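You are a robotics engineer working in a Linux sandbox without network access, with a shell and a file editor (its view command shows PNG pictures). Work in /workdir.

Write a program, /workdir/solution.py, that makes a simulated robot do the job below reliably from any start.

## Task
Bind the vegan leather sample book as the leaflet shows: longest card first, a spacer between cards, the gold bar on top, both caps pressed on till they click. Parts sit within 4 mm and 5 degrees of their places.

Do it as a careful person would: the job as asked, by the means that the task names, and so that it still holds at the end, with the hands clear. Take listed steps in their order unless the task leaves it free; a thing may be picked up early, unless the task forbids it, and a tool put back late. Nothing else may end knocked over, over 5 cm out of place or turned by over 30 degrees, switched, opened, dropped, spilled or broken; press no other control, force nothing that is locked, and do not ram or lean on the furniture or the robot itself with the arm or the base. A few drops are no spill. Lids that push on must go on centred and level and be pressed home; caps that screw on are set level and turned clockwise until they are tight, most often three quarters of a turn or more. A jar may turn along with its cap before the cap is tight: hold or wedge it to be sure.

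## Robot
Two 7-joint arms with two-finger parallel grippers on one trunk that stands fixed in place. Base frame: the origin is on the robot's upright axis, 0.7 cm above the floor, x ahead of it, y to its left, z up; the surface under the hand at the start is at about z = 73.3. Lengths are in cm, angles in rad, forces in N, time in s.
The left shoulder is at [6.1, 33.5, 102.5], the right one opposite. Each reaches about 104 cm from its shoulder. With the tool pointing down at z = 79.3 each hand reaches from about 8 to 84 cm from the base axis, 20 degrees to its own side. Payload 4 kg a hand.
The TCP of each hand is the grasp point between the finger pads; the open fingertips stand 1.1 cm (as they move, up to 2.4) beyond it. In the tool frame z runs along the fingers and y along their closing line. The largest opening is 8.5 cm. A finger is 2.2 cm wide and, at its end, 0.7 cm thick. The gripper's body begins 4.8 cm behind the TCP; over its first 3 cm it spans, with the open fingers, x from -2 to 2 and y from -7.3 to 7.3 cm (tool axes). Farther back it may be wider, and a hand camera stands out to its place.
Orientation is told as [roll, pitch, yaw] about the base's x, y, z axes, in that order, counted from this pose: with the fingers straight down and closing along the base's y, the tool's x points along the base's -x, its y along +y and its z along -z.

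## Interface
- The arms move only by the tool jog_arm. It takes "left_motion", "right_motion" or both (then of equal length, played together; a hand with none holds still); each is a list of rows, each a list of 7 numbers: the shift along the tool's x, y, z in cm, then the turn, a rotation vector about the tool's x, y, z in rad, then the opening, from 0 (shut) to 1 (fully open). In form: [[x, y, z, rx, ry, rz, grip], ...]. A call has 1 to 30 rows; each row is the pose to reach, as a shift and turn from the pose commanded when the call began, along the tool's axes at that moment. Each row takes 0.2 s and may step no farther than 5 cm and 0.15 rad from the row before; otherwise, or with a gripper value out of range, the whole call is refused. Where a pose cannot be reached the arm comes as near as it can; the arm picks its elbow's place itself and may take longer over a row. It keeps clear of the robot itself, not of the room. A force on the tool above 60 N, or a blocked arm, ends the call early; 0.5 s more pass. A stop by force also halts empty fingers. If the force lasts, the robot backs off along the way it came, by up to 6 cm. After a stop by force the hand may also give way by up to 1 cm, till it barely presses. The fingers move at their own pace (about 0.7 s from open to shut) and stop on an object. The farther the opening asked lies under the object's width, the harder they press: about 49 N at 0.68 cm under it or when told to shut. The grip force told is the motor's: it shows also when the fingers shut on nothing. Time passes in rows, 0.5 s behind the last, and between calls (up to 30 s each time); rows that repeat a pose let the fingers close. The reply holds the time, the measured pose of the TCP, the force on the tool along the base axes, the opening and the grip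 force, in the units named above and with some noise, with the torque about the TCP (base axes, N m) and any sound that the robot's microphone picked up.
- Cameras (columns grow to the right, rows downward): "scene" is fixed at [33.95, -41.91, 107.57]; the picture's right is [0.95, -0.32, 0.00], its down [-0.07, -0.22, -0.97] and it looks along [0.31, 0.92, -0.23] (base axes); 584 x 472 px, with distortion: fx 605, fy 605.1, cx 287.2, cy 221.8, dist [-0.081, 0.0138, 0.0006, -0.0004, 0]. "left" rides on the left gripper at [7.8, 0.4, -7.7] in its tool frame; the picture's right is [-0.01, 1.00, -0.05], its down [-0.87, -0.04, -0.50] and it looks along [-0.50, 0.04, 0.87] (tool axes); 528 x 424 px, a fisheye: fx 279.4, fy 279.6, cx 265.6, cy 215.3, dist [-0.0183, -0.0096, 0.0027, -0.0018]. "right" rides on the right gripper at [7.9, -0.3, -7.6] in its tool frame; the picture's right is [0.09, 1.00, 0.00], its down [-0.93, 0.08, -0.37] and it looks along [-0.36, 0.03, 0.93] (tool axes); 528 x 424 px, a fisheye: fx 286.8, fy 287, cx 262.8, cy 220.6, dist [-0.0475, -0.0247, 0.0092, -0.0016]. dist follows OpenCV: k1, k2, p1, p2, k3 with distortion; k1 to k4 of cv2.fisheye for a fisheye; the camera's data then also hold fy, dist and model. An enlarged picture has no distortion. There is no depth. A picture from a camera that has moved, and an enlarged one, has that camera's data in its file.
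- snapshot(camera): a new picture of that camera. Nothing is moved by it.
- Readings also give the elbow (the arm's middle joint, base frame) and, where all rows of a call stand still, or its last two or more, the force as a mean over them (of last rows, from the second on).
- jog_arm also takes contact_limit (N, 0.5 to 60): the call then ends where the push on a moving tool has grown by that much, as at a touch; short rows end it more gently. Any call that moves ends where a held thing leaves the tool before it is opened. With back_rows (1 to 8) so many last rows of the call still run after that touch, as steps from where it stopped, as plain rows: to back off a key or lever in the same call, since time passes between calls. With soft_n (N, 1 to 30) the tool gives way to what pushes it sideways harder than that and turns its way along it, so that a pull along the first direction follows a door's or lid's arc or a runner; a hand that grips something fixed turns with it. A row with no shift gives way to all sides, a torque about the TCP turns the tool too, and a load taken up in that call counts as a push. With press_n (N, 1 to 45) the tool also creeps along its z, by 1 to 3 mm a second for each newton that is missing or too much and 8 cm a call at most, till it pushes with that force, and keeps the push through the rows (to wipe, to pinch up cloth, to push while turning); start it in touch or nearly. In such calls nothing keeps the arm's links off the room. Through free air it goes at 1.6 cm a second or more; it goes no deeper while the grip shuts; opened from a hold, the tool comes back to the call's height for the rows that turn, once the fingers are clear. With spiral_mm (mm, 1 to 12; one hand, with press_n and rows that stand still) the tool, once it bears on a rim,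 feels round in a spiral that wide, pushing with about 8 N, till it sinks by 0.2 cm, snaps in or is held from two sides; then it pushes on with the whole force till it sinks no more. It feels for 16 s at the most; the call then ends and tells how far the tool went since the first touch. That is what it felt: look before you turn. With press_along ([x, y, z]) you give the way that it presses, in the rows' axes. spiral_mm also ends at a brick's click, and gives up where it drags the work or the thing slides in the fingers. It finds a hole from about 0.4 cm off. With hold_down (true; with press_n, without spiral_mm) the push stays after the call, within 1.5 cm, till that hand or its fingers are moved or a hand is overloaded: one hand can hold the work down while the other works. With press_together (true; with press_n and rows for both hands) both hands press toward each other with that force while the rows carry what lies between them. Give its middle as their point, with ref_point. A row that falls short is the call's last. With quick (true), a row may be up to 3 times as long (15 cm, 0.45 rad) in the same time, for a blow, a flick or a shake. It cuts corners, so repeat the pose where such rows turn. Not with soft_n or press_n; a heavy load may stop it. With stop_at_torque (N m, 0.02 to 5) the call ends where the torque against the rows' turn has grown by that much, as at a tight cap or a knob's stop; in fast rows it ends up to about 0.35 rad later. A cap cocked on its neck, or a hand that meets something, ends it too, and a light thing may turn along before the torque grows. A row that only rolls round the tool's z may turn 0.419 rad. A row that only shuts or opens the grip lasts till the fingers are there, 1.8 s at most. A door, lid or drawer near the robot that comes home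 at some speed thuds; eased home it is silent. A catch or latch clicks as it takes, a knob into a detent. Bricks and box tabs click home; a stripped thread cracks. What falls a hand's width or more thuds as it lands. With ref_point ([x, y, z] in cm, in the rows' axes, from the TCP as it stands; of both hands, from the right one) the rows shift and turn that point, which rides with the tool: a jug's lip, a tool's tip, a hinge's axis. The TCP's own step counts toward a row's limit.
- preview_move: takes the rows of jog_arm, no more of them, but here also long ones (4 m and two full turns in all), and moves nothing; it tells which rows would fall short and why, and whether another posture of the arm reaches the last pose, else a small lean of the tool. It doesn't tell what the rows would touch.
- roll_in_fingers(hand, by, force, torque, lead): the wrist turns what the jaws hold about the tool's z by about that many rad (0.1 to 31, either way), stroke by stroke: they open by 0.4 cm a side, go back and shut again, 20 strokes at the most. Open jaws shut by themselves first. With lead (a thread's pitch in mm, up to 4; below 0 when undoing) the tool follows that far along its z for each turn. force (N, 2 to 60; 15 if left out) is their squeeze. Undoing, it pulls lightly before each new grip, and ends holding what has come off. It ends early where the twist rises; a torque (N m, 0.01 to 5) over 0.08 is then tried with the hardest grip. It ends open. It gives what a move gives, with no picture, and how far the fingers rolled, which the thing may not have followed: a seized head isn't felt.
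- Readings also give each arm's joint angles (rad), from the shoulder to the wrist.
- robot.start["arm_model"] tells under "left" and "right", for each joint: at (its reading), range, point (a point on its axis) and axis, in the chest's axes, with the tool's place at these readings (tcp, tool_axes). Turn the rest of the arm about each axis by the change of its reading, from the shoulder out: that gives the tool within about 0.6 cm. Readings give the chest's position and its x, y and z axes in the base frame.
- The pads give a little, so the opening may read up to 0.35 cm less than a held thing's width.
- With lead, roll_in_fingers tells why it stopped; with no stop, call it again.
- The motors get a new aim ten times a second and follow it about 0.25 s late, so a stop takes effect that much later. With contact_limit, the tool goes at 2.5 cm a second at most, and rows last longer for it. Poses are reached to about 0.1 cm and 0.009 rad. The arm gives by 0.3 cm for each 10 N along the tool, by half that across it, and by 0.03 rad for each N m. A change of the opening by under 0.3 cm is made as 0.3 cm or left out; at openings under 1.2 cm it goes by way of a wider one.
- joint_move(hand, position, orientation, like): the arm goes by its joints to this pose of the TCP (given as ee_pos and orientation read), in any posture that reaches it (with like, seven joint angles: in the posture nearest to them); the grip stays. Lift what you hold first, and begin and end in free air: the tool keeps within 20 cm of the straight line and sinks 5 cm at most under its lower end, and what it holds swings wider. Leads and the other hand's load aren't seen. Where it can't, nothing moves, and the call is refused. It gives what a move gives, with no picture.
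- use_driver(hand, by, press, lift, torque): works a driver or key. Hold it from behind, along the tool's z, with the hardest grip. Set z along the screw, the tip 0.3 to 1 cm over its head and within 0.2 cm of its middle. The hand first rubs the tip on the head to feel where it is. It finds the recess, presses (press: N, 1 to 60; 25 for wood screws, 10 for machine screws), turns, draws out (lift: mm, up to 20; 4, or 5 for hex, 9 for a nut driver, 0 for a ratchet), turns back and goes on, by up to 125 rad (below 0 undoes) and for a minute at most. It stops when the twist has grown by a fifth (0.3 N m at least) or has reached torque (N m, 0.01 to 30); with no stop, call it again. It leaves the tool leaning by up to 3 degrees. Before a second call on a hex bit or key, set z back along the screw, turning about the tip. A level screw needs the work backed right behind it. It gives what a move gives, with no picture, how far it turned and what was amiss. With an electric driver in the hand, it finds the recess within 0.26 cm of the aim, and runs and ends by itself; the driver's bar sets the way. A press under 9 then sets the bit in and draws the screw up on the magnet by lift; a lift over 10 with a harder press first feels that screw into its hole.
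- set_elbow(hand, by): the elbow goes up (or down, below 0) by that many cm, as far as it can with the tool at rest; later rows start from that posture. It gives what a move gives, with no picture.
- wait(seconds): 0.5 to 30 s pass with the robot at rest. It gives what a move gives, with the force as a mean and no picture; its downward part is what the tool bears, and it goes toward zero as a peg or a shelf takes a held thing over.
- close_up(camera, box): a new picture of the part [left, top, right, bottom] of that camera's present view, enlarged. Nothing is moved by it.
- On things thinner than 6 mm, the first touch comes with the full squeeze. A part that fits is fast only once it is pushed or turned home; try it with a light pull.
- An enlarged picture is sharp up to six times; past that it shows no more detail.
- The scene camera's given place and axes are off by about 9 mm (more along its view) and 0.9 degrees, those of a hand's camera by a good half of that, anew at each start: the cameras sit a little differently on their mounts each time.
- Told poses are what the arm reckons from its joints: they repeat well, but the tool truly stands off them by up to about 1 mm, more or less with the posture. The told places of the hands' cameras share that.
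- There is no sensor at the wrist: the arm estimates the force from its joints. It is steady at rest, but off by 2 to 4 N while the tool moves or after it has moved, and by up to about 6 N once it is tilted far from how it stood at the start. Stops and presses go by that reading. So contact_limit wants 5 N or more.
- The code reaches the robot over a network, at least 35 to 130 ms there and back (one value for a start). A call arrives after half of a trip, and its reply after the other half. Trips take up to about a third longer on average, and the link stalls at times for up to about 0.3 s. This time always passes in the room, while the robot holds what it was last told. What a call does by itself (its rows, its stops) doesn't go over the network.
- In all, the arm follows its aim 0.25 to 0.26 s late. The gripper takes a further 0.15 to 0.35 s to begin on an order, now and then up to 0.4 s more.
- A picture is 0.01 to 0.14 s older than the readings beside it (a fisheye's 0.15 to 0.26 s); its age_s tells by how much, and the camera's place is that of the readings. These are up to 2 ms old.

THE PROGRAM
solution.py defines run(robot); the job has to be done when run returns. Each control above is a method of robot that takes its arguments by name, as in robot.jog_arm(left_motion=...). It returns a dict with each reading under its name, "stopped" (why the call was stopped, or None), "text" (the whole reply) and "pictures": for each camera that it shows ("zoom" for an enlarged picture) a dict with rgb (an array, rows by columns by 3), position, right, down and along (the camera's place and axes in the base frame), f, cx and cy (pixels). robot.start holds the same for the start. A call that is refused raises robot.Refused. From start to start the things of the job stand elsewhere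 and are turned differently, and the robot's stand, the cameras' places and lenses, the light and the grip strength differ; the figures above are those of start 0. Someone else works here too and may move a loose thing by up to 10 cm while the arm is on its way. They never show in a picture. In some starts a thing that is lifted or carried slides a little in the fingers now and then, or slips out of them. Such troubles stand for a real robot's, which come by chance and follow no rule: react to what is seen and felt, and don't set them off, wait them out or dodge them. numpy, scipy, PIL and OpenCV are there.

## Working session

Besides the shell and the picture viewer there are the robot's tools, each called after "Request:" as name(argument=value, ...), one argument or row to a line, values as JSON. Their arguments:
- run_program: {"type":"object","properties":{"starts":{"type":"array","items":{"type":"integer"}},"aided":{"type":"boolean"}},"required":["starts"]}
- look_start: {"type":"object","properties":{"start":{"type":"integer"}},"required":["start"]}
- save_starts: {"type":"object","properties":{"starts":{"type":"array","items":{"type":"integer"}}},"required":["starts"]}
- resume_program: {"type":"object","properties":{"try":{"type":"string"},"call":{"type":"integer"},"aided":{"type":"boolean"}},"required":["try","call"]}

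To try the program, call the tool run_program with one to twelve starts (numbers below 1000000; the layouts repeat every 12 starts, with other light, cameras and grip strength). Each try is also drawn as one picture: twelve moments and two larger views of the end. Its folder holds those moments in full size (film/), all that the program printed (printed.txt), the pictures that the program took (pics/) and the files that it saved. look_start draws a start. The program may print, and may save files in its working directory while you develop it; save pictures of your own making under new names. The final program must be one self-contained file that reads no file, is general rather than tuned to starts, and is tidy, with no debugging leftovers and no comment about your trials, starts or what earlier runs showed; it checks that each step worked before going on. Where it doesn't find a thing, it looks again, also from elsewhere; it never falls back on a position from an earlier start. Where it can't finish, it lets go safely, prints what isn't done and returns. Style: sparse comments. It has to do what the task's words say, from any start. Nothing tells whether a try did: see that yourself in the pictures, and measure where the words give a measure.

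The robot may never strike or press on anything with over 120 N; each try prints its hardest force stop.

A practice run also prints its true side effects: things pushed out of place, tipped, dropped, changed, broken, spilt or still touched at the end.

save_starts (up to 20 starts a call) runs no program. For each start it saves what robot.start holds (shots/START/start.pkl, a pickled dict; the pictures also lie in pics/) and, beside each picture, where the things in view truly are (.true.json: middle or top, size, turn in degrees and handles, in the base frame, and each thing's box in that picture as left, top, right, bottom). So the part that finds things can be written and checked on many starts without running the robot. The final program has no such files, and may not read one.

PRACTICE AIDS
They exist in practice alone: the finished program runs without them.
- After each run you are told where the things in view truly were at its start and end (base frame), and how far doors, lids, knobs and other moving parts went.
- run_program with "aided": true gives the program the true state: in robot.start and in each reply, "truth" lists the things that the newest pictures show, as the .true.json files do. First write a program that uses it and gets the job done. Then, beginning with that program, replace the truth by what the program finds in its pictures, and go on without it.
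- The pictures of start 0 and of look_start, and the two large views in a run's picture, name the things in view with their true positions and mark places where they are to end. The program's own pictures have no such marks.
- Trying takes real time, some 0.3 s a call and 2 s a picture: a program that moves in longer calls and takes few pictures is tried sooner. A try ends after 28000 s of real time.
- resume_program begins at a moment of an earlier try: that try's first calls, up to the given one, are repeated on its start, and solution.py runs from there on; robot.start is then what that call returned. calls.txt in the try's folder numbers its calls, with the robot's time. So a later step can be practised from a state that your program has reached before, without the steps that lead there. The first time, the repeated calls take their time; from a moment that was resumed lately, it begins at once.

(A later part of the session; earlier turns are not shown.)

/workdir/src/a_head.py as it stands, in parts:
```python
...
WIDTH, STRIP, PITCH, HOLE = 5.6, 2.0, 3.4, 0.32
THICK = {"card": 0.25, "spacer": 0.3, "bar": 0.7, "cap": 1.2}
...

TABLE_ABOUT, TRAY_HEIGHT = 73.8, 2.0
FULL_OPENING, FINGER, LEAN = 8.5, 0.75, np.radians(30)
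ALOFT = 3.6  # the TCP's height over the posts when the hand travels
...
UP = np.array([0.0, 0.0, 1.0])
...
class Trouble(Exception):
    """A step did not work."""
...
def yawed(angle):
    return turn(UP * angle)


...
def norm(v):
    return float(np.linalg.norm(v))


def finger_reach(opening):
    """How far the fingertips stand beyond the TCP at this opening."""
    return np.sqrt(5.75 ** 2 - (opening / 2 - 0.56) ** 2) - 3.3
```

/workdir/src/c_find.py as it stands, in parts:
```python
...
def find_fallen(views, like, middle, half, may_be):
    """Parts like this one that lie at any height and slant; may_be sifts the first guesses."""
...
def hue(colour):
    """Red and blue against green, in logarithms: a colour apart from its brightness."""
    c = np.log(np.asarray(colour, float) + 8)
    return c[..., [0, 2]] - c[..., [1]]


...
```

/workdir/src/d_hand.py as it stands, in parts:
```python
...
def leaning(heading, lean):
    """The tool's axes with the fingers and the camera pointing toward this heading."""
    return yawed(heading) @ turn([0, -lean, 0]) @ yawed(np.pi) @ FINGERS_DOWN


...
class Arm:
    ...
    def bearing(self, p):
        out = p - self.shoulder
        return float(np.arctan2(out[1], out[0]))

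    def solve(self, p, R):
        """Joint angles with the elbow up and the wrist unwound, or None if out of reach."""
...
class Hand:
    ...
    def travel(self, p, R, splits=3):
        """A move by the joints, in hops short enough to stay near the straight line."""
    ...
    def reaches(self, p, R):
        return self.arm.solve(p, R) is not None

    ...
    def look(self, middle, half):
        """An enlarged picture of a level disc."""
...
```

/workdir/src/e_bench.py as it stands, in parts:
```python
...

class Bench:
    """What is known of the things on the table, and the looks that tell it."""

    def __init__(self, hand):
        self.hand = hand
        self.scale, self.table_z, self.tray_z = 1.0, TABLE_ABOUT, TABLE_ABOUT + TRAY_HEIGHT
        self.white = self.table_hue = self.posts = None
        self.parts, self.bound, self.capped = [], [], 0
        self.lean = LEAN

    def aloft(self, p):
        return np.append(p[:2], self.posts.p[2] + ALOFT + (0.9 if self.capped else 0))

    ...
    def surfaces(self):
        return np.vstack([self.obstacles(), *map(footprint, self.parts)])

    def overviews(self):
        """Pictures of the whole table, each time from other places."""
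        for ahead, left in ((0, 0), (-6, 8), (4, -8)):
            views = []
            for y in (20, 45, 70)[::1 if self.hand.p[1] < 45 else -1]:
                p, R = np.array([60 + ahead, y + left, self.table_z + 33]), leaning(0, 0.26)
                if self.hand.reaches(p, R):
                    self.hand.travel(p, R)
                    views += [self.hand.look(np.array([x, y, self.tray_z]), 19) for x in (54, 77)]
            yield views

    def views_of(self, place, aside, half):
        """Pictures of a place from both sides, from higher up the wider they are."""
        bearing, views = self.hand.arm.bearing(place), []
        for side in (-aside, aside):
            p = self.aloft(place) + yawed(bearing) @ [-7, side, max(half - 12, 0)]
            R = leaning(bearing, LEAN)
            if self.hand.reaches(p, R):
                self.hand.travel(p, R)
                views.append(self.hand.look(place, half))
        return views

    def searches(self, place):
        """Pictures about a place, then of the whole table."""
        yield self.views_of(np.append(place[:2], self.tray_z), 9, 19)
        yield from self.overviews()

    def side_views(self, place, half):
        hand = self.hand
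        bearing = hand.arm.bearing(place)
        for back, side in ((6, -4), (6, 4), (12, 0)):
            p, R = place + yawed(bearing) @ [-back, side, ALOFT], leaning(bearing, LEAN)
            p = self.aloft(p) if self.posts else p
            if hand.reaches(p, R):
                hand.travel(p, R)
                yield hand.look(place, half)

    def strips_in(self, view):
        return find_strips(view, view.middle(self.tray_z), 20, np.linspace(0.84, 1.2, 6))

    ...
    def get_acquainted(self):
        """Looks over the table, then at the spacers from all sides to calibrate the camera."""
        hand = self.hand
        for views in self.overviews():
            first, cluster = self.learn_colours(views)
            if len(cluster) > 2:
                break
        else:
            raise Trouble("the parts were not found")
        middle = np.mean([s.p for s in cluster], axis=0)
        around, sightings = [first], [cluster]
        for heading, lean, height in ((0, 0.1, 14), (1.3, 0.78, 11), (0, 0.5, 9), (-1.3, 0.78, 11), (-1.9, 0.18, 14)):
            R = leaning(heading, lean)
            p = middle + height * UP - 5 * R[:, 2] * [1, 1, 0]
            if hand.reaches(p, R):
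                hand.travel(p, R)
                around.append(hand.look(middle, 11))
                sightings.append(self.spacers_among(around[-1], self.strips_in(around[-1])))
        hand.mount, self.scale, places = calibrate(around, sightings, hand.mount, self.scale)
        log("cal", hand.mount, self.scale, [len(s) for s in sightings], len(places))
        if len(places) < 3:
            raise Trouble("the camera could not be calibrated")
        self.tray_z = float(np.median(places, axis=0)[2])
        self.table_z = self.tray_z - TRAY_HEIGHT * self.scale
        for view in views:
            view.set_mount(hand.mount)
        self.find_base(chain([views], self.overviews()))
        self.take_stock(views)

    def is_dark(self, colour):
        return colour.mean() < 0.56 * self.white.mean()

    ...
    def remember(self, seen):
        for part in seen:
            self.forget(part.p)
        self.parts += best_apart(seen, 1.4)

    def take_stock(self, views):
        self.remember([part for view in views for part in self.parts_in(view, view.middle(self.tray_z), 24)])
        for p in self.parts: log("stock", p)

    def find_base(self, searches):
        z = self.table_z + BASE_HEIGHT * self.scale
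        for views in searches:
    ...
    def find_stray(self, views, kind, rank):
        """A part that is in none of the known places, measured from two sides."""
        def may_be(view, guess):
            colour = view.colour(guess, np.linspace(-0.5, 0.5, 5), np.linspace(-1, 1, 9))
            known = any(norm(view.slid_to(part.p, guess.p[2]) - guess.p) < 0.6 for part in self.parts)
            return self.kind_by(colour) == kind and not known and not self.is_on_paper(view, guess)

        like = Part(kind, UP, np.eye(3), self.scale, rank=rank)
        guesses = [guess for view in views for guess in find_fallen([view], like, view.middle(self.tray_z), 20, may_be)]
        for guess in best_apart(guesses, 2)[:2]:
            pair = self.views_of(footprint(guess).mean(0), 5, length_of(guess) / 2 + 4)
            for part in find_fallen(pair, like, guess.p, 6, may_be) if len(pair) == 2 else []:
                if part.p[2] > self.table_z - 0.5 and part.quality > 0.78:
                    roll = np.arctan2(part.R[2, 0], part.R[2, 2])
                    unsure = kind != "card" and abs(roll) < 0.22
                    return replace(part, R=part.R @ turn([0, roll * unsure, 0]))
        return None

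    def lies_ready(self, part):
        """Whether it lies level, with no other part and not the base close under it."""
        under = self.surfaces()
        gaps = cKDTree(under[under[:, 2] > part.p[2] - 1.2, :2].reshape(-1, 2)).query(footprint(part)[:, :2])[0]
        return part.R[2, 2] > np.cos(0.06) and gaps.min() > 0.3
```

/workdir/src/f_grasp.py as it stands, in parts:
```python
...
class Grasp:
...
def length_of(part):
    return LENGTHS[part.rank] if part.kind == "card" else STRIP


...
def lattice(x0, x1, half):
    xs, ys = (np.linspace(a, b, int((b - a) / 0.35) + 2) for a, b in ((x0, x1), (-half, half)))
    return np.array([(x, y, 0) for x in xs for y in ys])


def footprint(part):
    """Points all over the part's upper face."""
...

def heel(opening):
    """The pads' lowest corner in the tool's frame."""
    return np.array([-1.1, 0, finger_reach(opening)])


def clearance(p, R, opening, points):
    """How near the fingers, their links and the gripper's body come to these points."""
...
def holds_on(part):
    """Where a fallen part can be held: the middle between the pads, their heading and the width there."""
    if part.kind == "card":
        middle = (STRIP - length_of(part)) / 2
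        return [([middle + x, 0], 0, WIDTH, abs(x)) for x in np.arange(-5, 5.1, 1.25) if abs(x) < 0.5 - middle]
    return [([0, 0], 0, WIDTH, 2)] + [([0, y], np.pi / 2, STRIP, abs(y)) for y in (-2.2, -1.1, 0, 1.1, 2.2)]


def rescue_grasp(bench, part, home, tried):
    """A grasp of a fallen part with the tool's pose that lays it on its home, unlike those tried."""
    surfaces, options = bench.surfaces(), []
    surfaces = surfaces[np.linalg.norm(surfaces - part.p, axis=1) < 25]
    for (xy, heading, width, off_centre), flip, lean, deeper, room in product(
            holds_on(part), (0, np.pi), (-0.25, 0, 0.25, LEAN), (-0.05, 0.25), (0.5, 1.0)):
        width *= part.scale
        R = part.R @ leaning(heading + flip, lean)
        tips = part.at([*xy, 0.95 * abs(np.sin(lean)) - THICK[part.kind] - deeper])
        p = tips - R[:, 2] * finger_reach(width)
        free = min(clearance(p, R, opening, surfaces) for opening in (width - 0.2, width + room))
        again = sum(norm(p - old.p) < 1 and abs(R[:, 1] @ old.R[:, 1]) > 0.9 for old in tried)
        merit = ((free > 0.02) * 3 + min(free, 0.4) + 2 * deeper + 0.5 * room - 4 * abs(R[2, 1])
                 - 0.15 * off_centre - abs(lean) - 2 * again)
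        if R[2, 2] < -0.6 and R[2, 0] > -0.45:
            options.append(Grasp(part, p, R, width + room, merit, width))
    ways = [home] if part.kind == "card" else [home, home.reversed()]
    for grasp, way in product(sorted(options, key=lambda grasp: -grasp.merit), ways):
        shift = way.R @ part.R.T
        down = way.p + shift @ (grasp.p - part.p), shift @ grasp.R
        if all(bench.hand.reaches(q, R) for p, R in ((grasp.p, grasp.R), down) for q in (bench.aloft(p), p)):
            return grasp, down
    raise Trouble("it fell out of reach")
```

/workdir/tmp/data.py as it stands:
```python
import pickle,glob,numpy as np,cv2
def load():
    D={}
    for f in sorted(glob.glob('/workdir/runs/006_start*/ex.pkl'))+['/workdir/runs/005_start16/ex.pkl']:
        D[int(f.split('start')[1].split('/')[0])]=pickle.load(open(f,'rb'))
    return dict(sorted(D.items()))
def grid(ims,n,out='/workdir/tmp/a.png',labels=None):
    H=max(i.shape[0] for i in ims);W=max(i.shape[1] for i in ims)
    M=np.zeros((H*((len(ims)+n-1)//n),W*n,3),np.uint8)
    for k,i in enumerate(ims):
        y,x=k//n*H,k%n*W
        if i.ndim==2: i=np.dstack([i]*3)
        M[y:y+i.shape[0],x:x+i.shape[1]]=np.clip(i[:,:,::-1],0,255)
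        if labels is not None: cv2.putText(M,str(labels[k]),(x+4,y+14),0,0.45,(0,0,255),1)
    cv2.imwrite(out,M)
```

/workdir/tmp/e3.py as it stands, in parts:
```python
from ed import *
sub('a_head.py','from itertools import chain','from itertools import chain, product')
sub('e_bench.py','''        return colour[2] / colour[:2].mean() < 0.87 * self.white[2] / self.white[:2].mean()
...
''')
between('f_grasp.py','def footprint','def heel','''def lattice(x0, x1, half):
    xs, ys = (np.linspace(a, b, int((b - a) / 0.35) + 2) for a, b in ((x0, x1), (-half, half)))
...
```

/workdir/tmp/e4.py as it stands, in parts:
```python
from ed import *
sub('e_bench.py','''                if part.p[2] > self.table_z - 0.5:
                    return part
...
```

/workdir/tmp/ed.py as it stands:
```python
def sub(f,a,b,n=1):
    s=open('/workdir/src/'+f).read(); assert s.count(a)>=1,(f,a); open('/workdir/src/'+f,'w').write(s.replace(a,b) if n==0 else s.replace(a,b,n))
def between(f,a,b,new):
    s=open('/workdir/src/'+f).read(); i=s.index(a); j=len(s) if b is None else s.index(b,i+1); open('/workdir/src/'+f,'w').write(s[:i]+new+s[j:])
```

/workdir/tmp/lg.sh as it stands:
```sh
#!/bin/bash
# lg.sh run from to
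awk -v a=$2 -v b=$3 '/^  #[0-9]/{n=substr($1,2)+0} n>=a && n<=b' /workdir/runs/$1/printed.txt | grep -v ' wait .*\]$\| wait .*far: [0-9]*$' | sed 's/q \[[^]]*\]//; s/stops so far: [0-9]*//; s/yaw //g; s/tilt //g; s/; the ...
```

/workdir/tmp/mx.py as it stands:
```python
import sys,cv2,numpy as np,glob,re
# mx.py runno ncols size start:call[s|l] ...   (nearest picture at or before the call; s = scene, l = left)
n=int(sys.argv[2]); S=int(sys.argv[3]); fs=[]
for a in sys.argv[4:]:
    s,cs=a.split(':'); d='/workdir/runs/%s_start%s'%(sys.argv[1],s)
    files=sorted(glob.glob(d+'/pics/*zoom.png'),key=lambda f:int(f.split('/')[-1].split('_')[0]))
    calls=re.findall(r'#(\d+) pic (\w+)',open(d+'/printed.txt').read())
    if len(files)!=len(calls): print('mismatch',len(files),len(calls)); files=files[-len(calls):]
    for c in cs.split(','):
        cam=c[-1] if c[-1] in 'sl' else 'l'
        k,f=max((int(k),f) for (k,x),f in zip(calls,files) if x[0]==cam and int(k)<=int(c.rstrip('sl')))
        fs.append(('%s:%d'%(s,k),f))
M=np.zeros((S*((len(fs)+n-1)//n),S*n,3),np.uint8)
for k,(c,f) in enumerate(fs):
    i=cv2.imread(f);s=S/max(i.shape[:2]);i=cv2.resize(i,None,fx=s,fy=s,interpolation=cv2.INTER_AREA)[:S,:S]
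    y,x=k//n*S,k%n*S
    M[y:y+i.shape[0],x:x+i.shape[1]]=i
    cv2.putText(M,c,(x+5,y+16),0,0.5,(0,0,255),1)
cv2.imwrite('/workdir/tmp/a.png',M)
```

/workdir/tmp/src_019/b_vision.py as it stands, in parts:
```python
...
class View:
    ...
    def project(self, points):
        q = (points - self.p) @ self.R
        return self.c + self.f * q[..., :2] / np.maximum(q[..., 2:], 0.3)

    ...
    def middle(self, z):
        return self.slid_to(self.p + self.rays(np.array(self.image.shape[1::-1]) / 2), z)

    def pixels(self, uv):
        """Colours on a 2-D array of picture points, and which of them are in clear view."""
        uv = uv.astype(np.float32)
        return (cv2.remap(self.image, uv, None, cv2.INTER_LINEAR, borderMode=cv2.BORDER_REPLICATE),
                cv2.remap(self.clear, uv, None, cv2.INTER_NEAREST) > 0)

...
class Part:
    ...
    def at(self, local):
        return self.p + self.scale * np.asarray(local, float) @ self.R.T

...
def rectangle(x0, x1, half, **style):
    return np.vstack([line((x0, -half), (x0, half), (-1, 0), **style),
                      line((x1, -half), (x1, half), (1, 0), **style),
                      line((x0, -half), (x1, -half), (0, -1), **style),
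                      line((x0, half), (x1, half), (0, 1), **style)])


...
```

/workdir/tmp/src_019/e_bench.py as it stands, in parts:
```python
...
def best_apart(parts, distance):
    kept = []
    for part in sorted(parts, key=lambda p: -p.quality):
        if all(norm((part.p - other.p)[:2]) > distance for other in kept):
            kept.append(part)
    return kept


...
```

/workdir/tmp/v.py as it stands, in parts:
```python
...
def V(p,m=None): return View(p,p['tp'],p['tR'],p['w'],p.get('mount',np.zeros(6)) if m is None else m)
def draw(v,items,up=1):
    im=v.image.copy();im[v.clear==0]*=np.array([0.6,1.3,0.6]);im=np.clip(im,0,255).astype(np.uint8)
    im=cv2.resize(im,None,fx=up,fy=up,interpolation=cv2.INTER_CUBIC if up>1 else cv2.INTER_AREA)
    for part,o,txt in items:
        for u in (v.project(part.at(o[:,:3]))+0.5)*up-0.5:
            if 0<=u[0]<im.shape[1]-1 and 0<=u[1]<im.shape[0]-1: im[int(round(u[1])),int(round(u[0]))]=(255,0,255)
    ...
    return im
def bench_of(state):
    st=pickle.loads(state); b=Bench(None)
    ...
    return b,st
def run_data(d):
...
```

View /workdir/tmp/a.png

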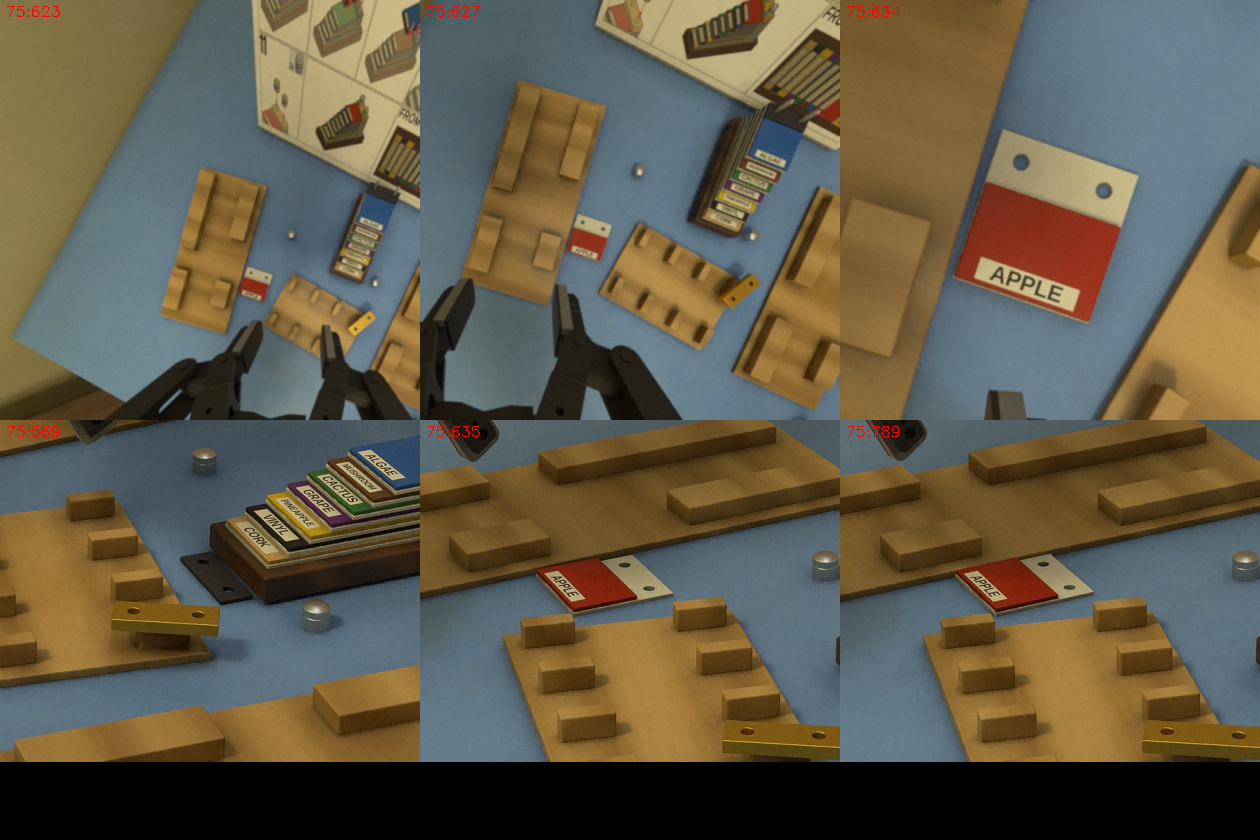

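```bash
cd /workdir/tmp && cat > t8.py <<'E'
from v import *
d='/workdir/runs/022_start75'
shots,states=run_data(d)
b0,_=bench_of(states[min(states)])
ims=[]
for k in (125,124):
    v=V(shots[k]); items=[]
    for p in b0.parts:
        if p.kind=='cap': continue
        L=length_of(p)
        o=rectangle(STRIP/2-L+0.8,STRIP/2-0.8,1.5,z=-0.3) if p.kind=='card' else rectangle(-0.6,0.6,1.5,z=-THICK[p.kind])
        items.append((p,o,''))
    im=draw(v,items,1.0 if k==125 else 2.0); print(im.shape)
    if k==124: im=im[int(.15*im.shape[0]):int(.9*im.shape[0]),int(.05*im.shape[1]):int(.85*im.shape[1])]
    ims.append(cv2.resize(im,(640,640),interpolation=cv2.INTER_AREA))
d='/workdir/runs/022_start81'
shots,states=run_data(d)
for k in (138,139):
    ims.append(cv2.resize(draw(V(shots[k]),[]),(640,640)))
cv2.imwrite('a.png',np.vstack([np.hstack(ims[:2]),np.hstack(ims[2:])])[...,::-1])
E
python3 t8.py; ./lg.sh 022_start81 693 712 200 | grep -v joint_move
```

```text
(528, 528, 3)
(1056, 1056, 3)
 #693 pic left 135
seen
NOT THERE <bar [48.89 43.68 75.86] -98.1 -0.1 0.3 s0.960 q0.99>
TROUBLE it was not found
 #694 jog_arm [48.98, 44.08, 84.58] F [-0.8, 0.7, -1.8] w 7.16 0.0 
draw 0
lean 0.524
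 #701 pic left 136
 #705 pic left 137
fallen <bar [50.75 43.64 74.97] 83.0 26.8 2.8 s0.960 q1.00> <bar [55.52 61.6 79.45] 112.8 18.4 -0.3 s0.960 q0.83> <bar [55.33 59.9 80.88] 43.1 -30.6 -6.7 s0.960 q0.77> <bar [57.19 41.07 93.02] 143.1 2
fallen <bar [51.1 42.85 74.24] 85.7 26.7 -0.8 s0.960 q1.00> <bar [61.73 17.29 66.65] 93.7 0.4 -42.6 s0.960 q0.97> <bar [57.3 25.43 75.24] 124.2 -24.6 -19.5 s0.960 q0.83> <bar [47.93 45.72 82.6 ] 114.9
```

View /workdir/tmp/a.png

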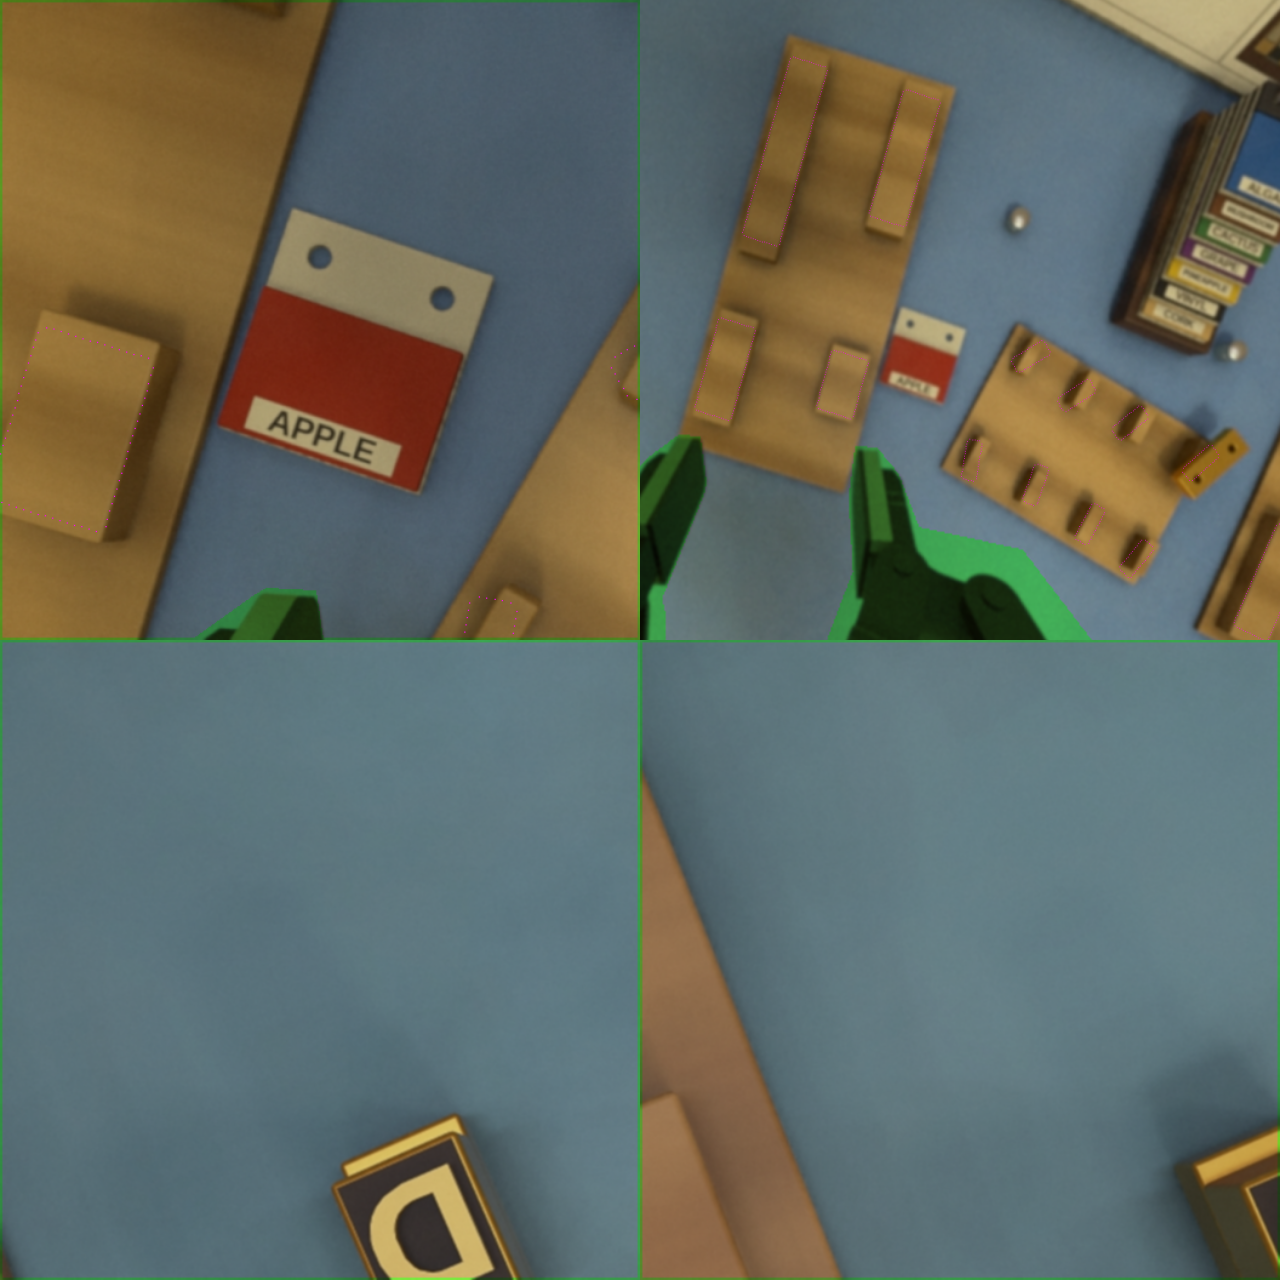

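```bash
cd /workdir/tmp && ./lg.sh 022_start81 705 716 130; cat > t9.py <<'E'
from v import *
import types
d='/workdir/runs/022_start81'
shots,states=run_data(d)
b,_=bench_of(states[max(states)])
h=b.hand=Hand(types.SimpleNamespace(start=pickle.loads(pickle.load(open(d+'/start.pkl','rb')))))
print(h.arm.model['range'], h.arm.shoulder, b.aloft(UP))
for lean in (0.52,0.35,0.15):
  for z in (77,84.6,91):
    print(lean,z,[r for r in range(16,60,2) if h.reaches(np.array([6+r*0.97,33.5+r*0.24,z]),leaning(0.24,lean))][:1])
place=np.array([50.75,43.64,75]);bearing=h.arm.bearing(place)
for side in (-5,5):
    p = b.aloft(place) + yawed(bearing) @ [-7, side, 0]; print(p,h.arm.solve(p,leaning(bearing,LEAN)))
E
python3 t9.py
```

```text
 #705 pic left 137
fallen <bar [50.75 43.64 74.97] 83.0 26.8 2.8 s0.960 q1.00> <bar [55.52 61.6 79.45] 112.8 18.4 -0.3 s0.960 q0.83> <bar [55.33 59.9
fallen <bar [51.1 42.85 74.24] 85.7 26.7 -0.8 s0.960 q1.00> <bar [61.73 17.29 66.65] 93.7 0.4 -42.6 s0.960 q0.97> <bar [57.3 25.43
 #706 joint_move [43.46, 41.95, 89.82] F [-0.1, -1.3, 1.1] w 7.16 0.1 
 #707 joint_move [45.13, 37.38, 88.95] F [0.9, -0.5, -0.5] w 7.16 0.1 
 #708 joint_move [46.83, 32.78, 88.04] F [0.4, -1.1, 1.3] w 7.16 0.0 
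 #709 joint_move [50.24, 23.58, 86.25] F [0.0, 0.2, -0.1] w 7.16 0.2 
 #710 joint_move [51.88, 18.98, 85.39] F [-0.6, -0.6, -0.6] w 7.16 0.1 
 #711 joint_move [53.65, 14.48, 84.51] F [1.1, -0.8, -0.6] w 7.16 0.1 
 #713 pic left 138
 #714 joint_move [56.4, 24.02, 84.59] F [0.4, -1.6, -0.1] w 7.16 0.1 
 #716 pic left 139
fallen
[[-3.054  3.054]
 [-2.199  2.199]
 [-3.054  3.054]
 [ 0.035  2.531]
 [-3.054  3.054]
 [-2.042  2.042]
 [-3.054  3.054]] [  5.773  33.501 102.48 ] [ 0.     0.    84.525]
0.52 77 [42]
0.52 84.6 [40]
0.52 91 [38]
0.35 77 [38]
0.35 84.6 [34]
0.35 91 [30]
0.15 77 [30]
0.15 84.6 [28]
0.15 91 [22]
[45.021 37.223 84.525] None
[42.822 46.978 84.525] None
```

```bash
cd /workdir && cp -r src tmp/src_022 && cd tmp && cat > e1.py <<'E'
from ed import *
sub('a_head.py','TABLE_ABOUT, TRAY_HEIGHT = 73.8, 2.0','TABLE_ABOUT, TRAY_HEIGHT, TRAY_BOARD = 73.8, 2.0, 0.4')
sub('e_bench.py','''class Bench:
''','''TABLE_GRID = np.stack(np.meshgrid(np.arange(25, 105, 0.35), np.arange(-5, 95, 0.35), [0.0]), -1)[:, :, 0]


class Bench:
''')
sub('e_bench.py','''        self.lean = LEAN

''','''        self.rested, self.bare = [], np.zeros(TABLE_GRID.shape[:2], bool)
        self.lean = LEAN

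''')
sub('e_bench.py','''    def overviews(self):''','''    def trays(self):
        """Points on the parts' rests, and on whatever else has never looked like bare table."""
        return np.vstack([TABLE_GRID[~self.bare] + (self.table_z + TRAY_BOARD) * UP, *map(rest_under, self.rested)])

    def note_bare_table(self, views):
        for view in views:
            colours, clear = view.pixels(view.project(TABLE_GRID + self.table_z * UP))
            self.bare |= clear & (np.linalg.norm(hue(colours) - self.table_hue, axis=2) < 0.16)

    def homes_for(self, part):
        """The part as it could lie on the cards' empty rests."""
        taken = cKDTree(self.surfaces()[:, :2])
        homes = []
        for card in (p for p in self.rested if p.kind == "card" and length_of(p) >= length_of(part)):
            p = card.at([(length_of(part) - length_of(card)) / 2, 0, THICK[part.kind] - THICK["card"]])
            homes.append(replace(part, p=p, R=yawed(card.yaw)))
        homes = [home for home in homes if taken.query(footprint(home)[:, :2])[0].min() > 1]
        return sorted(homes, key=lambda home: norm(home.p - part.p))

    def overviews(self):''')
between('e_bench.py','    def views_of(self','    def searches(','''    def look_from(self, p, place, half):
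        """Yields a picture of the place if the hand can get to p."""
        for lean in LEAN * np.array([1, 0.65, 0.3, 1.5]):
            R = leaning(self.hand.arm.bearing(place), lean)
            if self.hand.reaches(p, R):
                self.hand.travel(p, R)
                yield self.hand.look(place, half)
                return

    def views_of(self, place, aside, half):
        """Pictures of a place from both sides, from higher up the wider they are."""
        facing = yawed(self.hand.arm.bearing(place))
        spots = [self.aloft(place) + facing @ [-7, side, max(half - 12, 0)] for side in (-aside, aside)]
        return [view for p in spots for view in self.look_from(p, place, half)]

''')
between('e_bench.py','    def side_views(self','    def strips_in(','''    def side_views(self, place, half):
        for back, side in ((6, -4), (6, 4), (12, 0)):
            p = place + yawed(self.hand.arm.bearing(place)) @ [-back, side, ALOFT]
            yield from self.look_from(self.aloft(p) if self.posts else p, place, half)

''')
sub('e_bench.py','''        self.take_stock(views)

''','''        self.take_stock(views)
        self.note_bare_table(views)

''')
sub('e_bench.py','''        self.parts += best_apart(seen, 1.4)

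''','''        self.parts += best_apart(seen, 1.4)

    def note_rests(self, seen):
        """A part that is at the trays' height before it was ever handled shows where a rest stands."""
        seen = best_apart([part for part in seen if part.kind != "cap" and abs(part.p[2] - self.tray_z) < 0.9], 1.4)
        self.rested = seen + [old for old in self.rested if all(norm((old.p - new.p)[:2]) > 1.4 for new in seen)]

''')
E
python3 e1.py; cd ..; grep -h '^stock' runs/021_start6[1-4]/printed.txt | awk '{print $2,$5}' | tr -d '<]' | tr '\n' ' '; grep -h '^seen' runs/021_start61/printed.txt | head -3 | cut -c1-600;  grep -h '^stock' runs/021_start61/printed.txt | head -30
```

```text
card7 76.19 card3 76.25 bar 76.43 spacer 76.02 card0 76.34 spacer 76.33 card4 76.29 card2 76.36 card1 76.32 spacer 76.17 card6 76.32 spacer 76.15 spacer 76.32 card5 76.39 spacer 76.44 spacer 76.64 cap 75.85 cap 75.85 card5 75.48 bar 75.2 card7 75.43 card4 75.45 card1 75.44 card3 75.41 card6 75.41 card2 75.46 card0 75.46 spacer 75.45 spacer 75.84 spacer 75.32 spacer 75.16 spacer 75.39 spacer 75.07 spacer 75.09 cap 74.84 cap 74.84 bar 73.52 bar 76. spacer 76.31 card4 76.11 card2 76.12 spacer 76.21 card1 76.05 card7 75.97 card3 76.04 card5 76.11 card0 76.21 card6 76.08 spacer 76.23 spacer 76.22 spacer 76.33 spacer 76.27 spacer 76.29 cap 75.67 cap 75.67 seen <card0 [77.36 65.87 76.51] yaw 1.3 tilt 0.1 0.1 s0.930 q0.96> <card3 [77.6 56.8 76.5] yaw 1.4 tilt 0.5 -0.0 s0.930 q0.89>
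seen <spacer [51.01 39.25 76.63] yaw 55.7 tilt -0.0 -0.1 s0.930 q0.99> <spacer [57.6  36.84 76.52] yaw 81.6 tilt 0.0 -0.1 s0.930 q0.98> <spacer [61.2  46.41 76.53] yaw 56.6 tilt -0.1 -0.1 s0.930 q0.96> <card7 [61.12 56.5  76.53] yaw 1.5 tilt -0.6 0.3 s0.930 q1.00> <spacer [59.48 42.15 76.55] yaw 76.5 tilt -0.1 0.1 s0.930 q0.93>
seen <card1 [75.28 20.81 76.46] yaw -13.1 tilt 0.0 0.4 s0.930 q1.00> <card2 [73.24 11.96 76.49] yaw -13.1 tilt 0.4 -0.0 s0.930 q0.82> <cap [74.99 30.43 75.85] yaw 1.5 tilt 0.0 0.0 s0.930 q0.93>
stock <card7 [61.16 56.36 76.19] yaw 1.4 tilt 0.2 0.2 s0.930 q1.00>
stock <card3 [77.77 56.77 76.25] yaw 1.5 tilt 0.6 -0.2 s0.930 q1.00>
stock <bar [56.38 32.2  76.43] yaw 69.2 tilt 0.2 -0.3 s0.930 q1.00>
stock <spacer [49.36 34.79 76.02] yaw 87.8 tilt 0.2 -0.1 s0.930 q1.00>
stock <card0 [77.45 66.06 76.34] yaw 1.2 tilt -0.7 -0.0 s0.930 q1.00>
stock <spacer [50.92 39.43 76.33] yaw 55.7 tilt -0.1 -0.1 s0.930 q1.00>
stock <card4 [59.23 24.62 76.29] yaw -13.1 tilt 0.0 0.3 s0.930 q1.00>
stock <card2 [73.35 12.03 76.36] yaw -13.2 tilt -0.0 0.4 s0.930 q1.00>
stock <card1 [75.39 20.89 76.32] yaw -13.2 tilt -0.3 -0.2 s0.930 q1.00>
stock <spacer [54.08 48.89 76.17] yaw 73.3 tilt 0.2 -0.0 s0.930 q0.99>
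stock <card6 [57.2  15.75 76.32] yaw -13.0 tilt 0.0 0.1 s0.930 q0.99>
stock <spacer [57.52 37.17 76.15] yaw 81.8 tilt -0.1 -0.0 s0.930 q0.98>
stock <spacer [59.49 42.16 76.32] yaw 75.6 tilt 0.1 -0.0 s0.930 q0.98>
stock <card5 [60.95 65.51 76.39] yaw 1.2 tilt 0.1 0.1 s0.930 q0.95>
stock <spacer [52.56 43.59 76.44] yaw 69.7 tilt 0.2 -0.0 s0.930 q0.93>
stock <spacer [61.27 46.44 76.64] yaw 56.6 tilt -0.1 -0.1 s0.930 q0.92>
stock <cap [75.08 30.49 75.85] yaw -4.0 tilt 0.0 -0.0 s0.930 q0.91>
stock <cap [81.45 51.05 75.85] yaw -6.6 tilt -0.0 -0.0 s0.930 q0.89>
```

```bash
cd /workdir/tmp && cat > e2.py <<'E'
from ed import *
between('e_bench.py','    def note_rests(','    def take_stock(','')
sub('e_bench.py','''        self.note_bare_table(views)

''','''        self.note_bare_table(views)
        self.rested = [p for p in self.parts if p.kind != "cap" and abs(p.p[2] - self.tray_z) < 0.9]

''')
between('e_bench.py','''        like = Part(kind, UP''','''            for part in find_fallen(pair''','''        like = Part(kind, UP, np.eye(3), self.scale, rank=rank)
        guesses = [guess for view in views for guess in find_fallen([view], like, view.middle(self.tray_z), 20, may_be)
                   if self.table_z - 2.5 < guess.p[2] < self.posts.p[2] + 3]
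        for guess in best_apart(guesses, 2)[:2]:
            pair = self.views_of(footprint(guess).mean(0), 5, length_of(guess) / 2 + 4)
            self.note_bare_table(views + pair)
''')
sub('e_bench.py','''        return part.R[2, 2] > np.cos(0.06) and gaps.min() > 0.3
''','''        return part.R[2, 2] > np.cos(0.06) and gaps.min() > 0.3

    def around(self, part):
        points = np.vstack([self.surfaces(), self.trays()])
        return points[np.argsort(np.linalg.norm(points - footprint(part).mean(0), axis=1))[:12000]]

    def way_out(self, part):
        """A level shift that takes a fallen part away from what stands up beside it."""
        points, others = footprint(part), self.around(part)
        higher = others[others[:, 2] > points[:, 2].min() - THICK[part.kind] + 0.2]
        beside = cKDTree(np.vstack([higher, self.posts.p])[:, :2])

        def room(shift):
            return sum(np.minimum(beside.query((points + t * shift)[:, :2])[0], 1.8).mean() for t in (0.3, 0.6, 1))

        return max((2 * yawed(a)[:, 0] for a in np.radians(np.arange(0, 360, 15))), key=room)
''')
sub('f_grasp.py','''def heel(opening):''','''def rest_under(part):
    inset = 0.8 if part.kind == "card" else 0.4
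    return part.at(lattice(STRIP / 2 - length_of(part) + inset, STRIP / 2 - inset, 1.5) - THICK[part.kind] * UP)


def heel(opening):''')
between('f_grasp.py','def rescue_grasp(',None,'''def rescue_grasp(bench, part, tried):
    """A grasp of a fallen part, unlike those tried, with the tool's pose that lays it on a rest."""
    around, options = bench.around(part), []
    for (xy, heading, width, off_centre), flip, lean, deeper, room in product(
            holds_on(part), (0, np.pi), (-0.25, 0, 0.25, LEAN), (-0.05, 0.25), (0.5, 1.0)):
        width *= part.scale
        R = part.R @ leaning(heading + flip, lean)
        tips = part.at([*xy, 0.95 * abs(np.sin(lean)) - THICK[part.kind] - deeper])
        p = tips - R[:, 2] * finger_reach(width)
        free = min(clearance(p, R, opening, around) for opening in (width - 0.2, width + room))
        again = sum(norm(p - old.p) < 1 and abs(R[:, 1] @ old.R[:, 1]) > 0.9 for old in tried)
        merit = ((free > 0.02) * 3 + min(free, 0.4) + 2 * deeper + 0.5 * room - 4 * abs(R[2, 1])
                 - 0.15 * off_centre - abs(lean) - 2 * again)
        if R[2, 2] < -0.6 and R[2, 0] > -0.45:
            options.append(Grasp(part, p, R, width + room, merit, width))
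    homes = [way for home in bench.homes_for(part)[:2] for way in (home, turned_about(home))]
    for grasp, home in product(sorted(options, key=lambda grasp: -grasp.merit), homes):
        shift = home.R @ part.R.T
        down = home.p + shift @ (grasp.p - part.p), shift @ grasp.R
        if all(bench.hand.reaches(q, R) for p, R in ((grasp.p, grasp.R), down) for q in (bench.aloft(p), p)):
            return grasp, down
    raise Trouble("it fell out of reach")
''')
E
python3 e2.py; ./lg.sh 022_start76 377 386 150; ./lg.sh 022_start78 352 360 150;  ./lg.sh 022_start78 375 385 150; ./lg.sh 022_start77 409 417 150; python3 mx.py 022 3 400 76:378s,402s 78:353s,376s 77:410s 81:607s
```

```text
 #377 pic left 84
fallen <spacer [81.24 36.4 80. ] 164.0 -0.6 -0.0 s1.063 q0.97> <spacer [82.51 34.3 80.29] 78.3 -10.4 -6.9 s1.063 q0.36> <spacer [83.15 37.86 81.18] 74
STRAY <spacer [81.24 36.4 80. ] 164.0 -0.6 -0.0 s1.063 q0.97>
 #378 pic scene 85
rescue 2.606 3.127 [-23.513 23.513 87.752] [0. 3.553 2.342]
 #379 joint_move [75.51, 39.12, 85.81] F [2.3, -0.4, -0.4] w 5.65 0.0 
 #380 joint_move [77.09, 37.09, 85.85] F [1.6, -1.0, -1.6] w 5.65 0.2 
 #381 joint_move [80.25, 32.91, 85.81] F [2.6, -0.6, -1.4] w 5.65 0.1 
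 #382 jog_arm [80.24, 32.93, 85.94] F [3.0, -1.0, -1.3] w 3.15 0.1 
 #383 jog_arm [80.23, 32.92, 83.76] F [1.0, -0.7, -2.7] w 3.15 0.1 
 #384 jog_arm [80.23, 32.95, 82.29] F [0.7, -1.4, -1.0] w 3.15 0.0 
 #385 jog_arm [80.19, 32.99, 82.31] F [2.6, -0.2, -2.1] w 1.45 0.1 stopped in row 3 : the held thing left the tool
TROUBLE the fingers missed it
 #386 jog_arm [80.18, 32.95, 82.28] F [2.0, -0.2, -2.5] w 2.04 0.2 
 #352 pic left 78
fallen <spacer [74.65 40.81 78.38] 15.2 0.4 -2.8 s0.963 q0.91> <spacer [75.21 43.14 80.56] 110.4 -29.9 19.1 s0.963 q0.34> <spacer [76.15 39.22 80.17] 
STRAY <spacer [74.65 40.81 78.38] 15.2 0.4 0.0 s0.963 q0.91>
 #353 pic scene 79
rescue 2.884 2.926 [-11.245 -11.245 -89.489] [-0. 2.721 2.346]
 #354 joint_move [70.49, 44.02, 84.55] F [-0.5, -0.6, -1.2] w 5.13 0.1 
 #355 joint_move [73.96, 43.34, 84.62] F [-0.8, -1.4, 1.2] w 5.13 0.0 
 #356 jog_arm [73.96, 43.34, 84.59] F [-0.9, -1.3, 1.2] w 2.93 0.0 
 #357 jog_arm [73.97, 43.38, 82.2] F [-0.5, -2.6, 2.0] w 2.93 0.0 
 #358 jog_arm [73.98, 43.37, 80.79] F [-0.4, -2.0, 0.5] w 2.93 0.1 
 #359 jog_arm [73.98, 43.37, 80.81] F [-0.5, -1.8, 0.4] w 1.44 0.1 stopped in row 3 : the held thing left the tool
TROUBLE the fingers missed it
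 #360 jog_arm [73.97, 43.37, 80.81] F [-0.7, -1.9, -0.3] w 2.05 0.0 
 #375 pic left 82
fallen <spacer [74.52 40.74 78.37] 17.2 -0.5 -4.1 s0.963 q0.90> <spacer [76.15 39.22 80.2 ] 101.9 -36.9 -16.9 s0.963 q0.32> <spacer [75.43 42.02 80.15
STRAY <spacer [74.52 40.74 78.37] 17.2 -0.5 -0.0 s0.963 q0.90>
 #376 pic scene 83
rescue 2.882 2.926 [ 11.245 11.245 -89.489] [-0. -2.721 2.346]
 #377 joint_move [69.11, 43.23, 84.53] F [-1.6, 0.2, 0.5] w 6.54 0.1 
 #378 joint_move [71.16, 41.52, 84.57] F [-0.5, -1.4, 0.6] w 6.54 0.0 
 #379 joint_move [73.2, 39.87, 84.54] F [-0.7, -1.2, -0.3] w 6.54 0.0 
 #380 joint_move [75.34, 38.15, 84.6] F [1.0, -1.0, 0.4] w 6.54 0.2 
 #381 jog_arm [75.35, 38.13, 84.61] F [1.0, -0.9, 0.0] w 2.93 0.0 
 #382 jog_arm [75.31, 38.12, 82.27] F [-0.3, -1.1, -0.4] w 2.93 0.1 
 #383 jog_arm [75.3, 38.11, 80.71] F [-0.7, -0.8, -0.4] w 2.93 0.1 
 #384 jog_arm [75.29, 38.11, 80.78] F [-0.8, -0.8, -0.1] w 1.6 0.1 
TROUBLE the fingers missed it
 #385 jog_arm [75.29, 38.11, 80.78] F [-1.0, -0.6, -1.0] w 2.2 0.1 
 #409 pic left 86
fallen <spacer [65.62 42.66 74.13] 3.9 -0.1 14.8 s1.054 q0.86> <spacer [62.94 42.1 74.35] 124.8 11.0 -5.1 s1.054 q0.69> <spacer [69.2 43.19 76.03] 14.
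STRAY <spacer [65.62 42.66 74.13] 3.9 -0.1 14.8 s1.054 q0.86>
 #410 pic scene 87
rescue 0.693 6.902 [ 0. -0. 180.] [ 0. -0. 1.35]
 #411 joint_move [60.21, 45.39, 84.99] F [0.0, 1.4, -0.5] w 5.65 0.1 
 #412 joint_move [62.26, 44.47, 84.95] F [0.8, -1.8, -0.1] w 5.65 0.0 
 #413 joint_move [66.27, 42.7, 84.91] F [1.2, -0.2, 0.5] w 5.65 0.1 
 #414 jog_arm [66.36, 42.71, 84.96] F [-0.3, -1.1, 0.7] w 6.93 0.0 
 #415 jog_arm [66.34, 42.67, 77.27] F [-2.8, -1.3, 5.7] w 6.95 1.0 
 #416 jog_arm [66.33, 42.67, 77.29] F [0.1, -0.8, 1.8] w 6.93 0.3 stopped in row 4 : the force on the tool changed by as much as was asked
TROUBLE the fingers met something
 #417 jog_arm [66.42, 42.72, 77.18] F [0.0, -0.9, 1.1] w 7.83 0.0 
```

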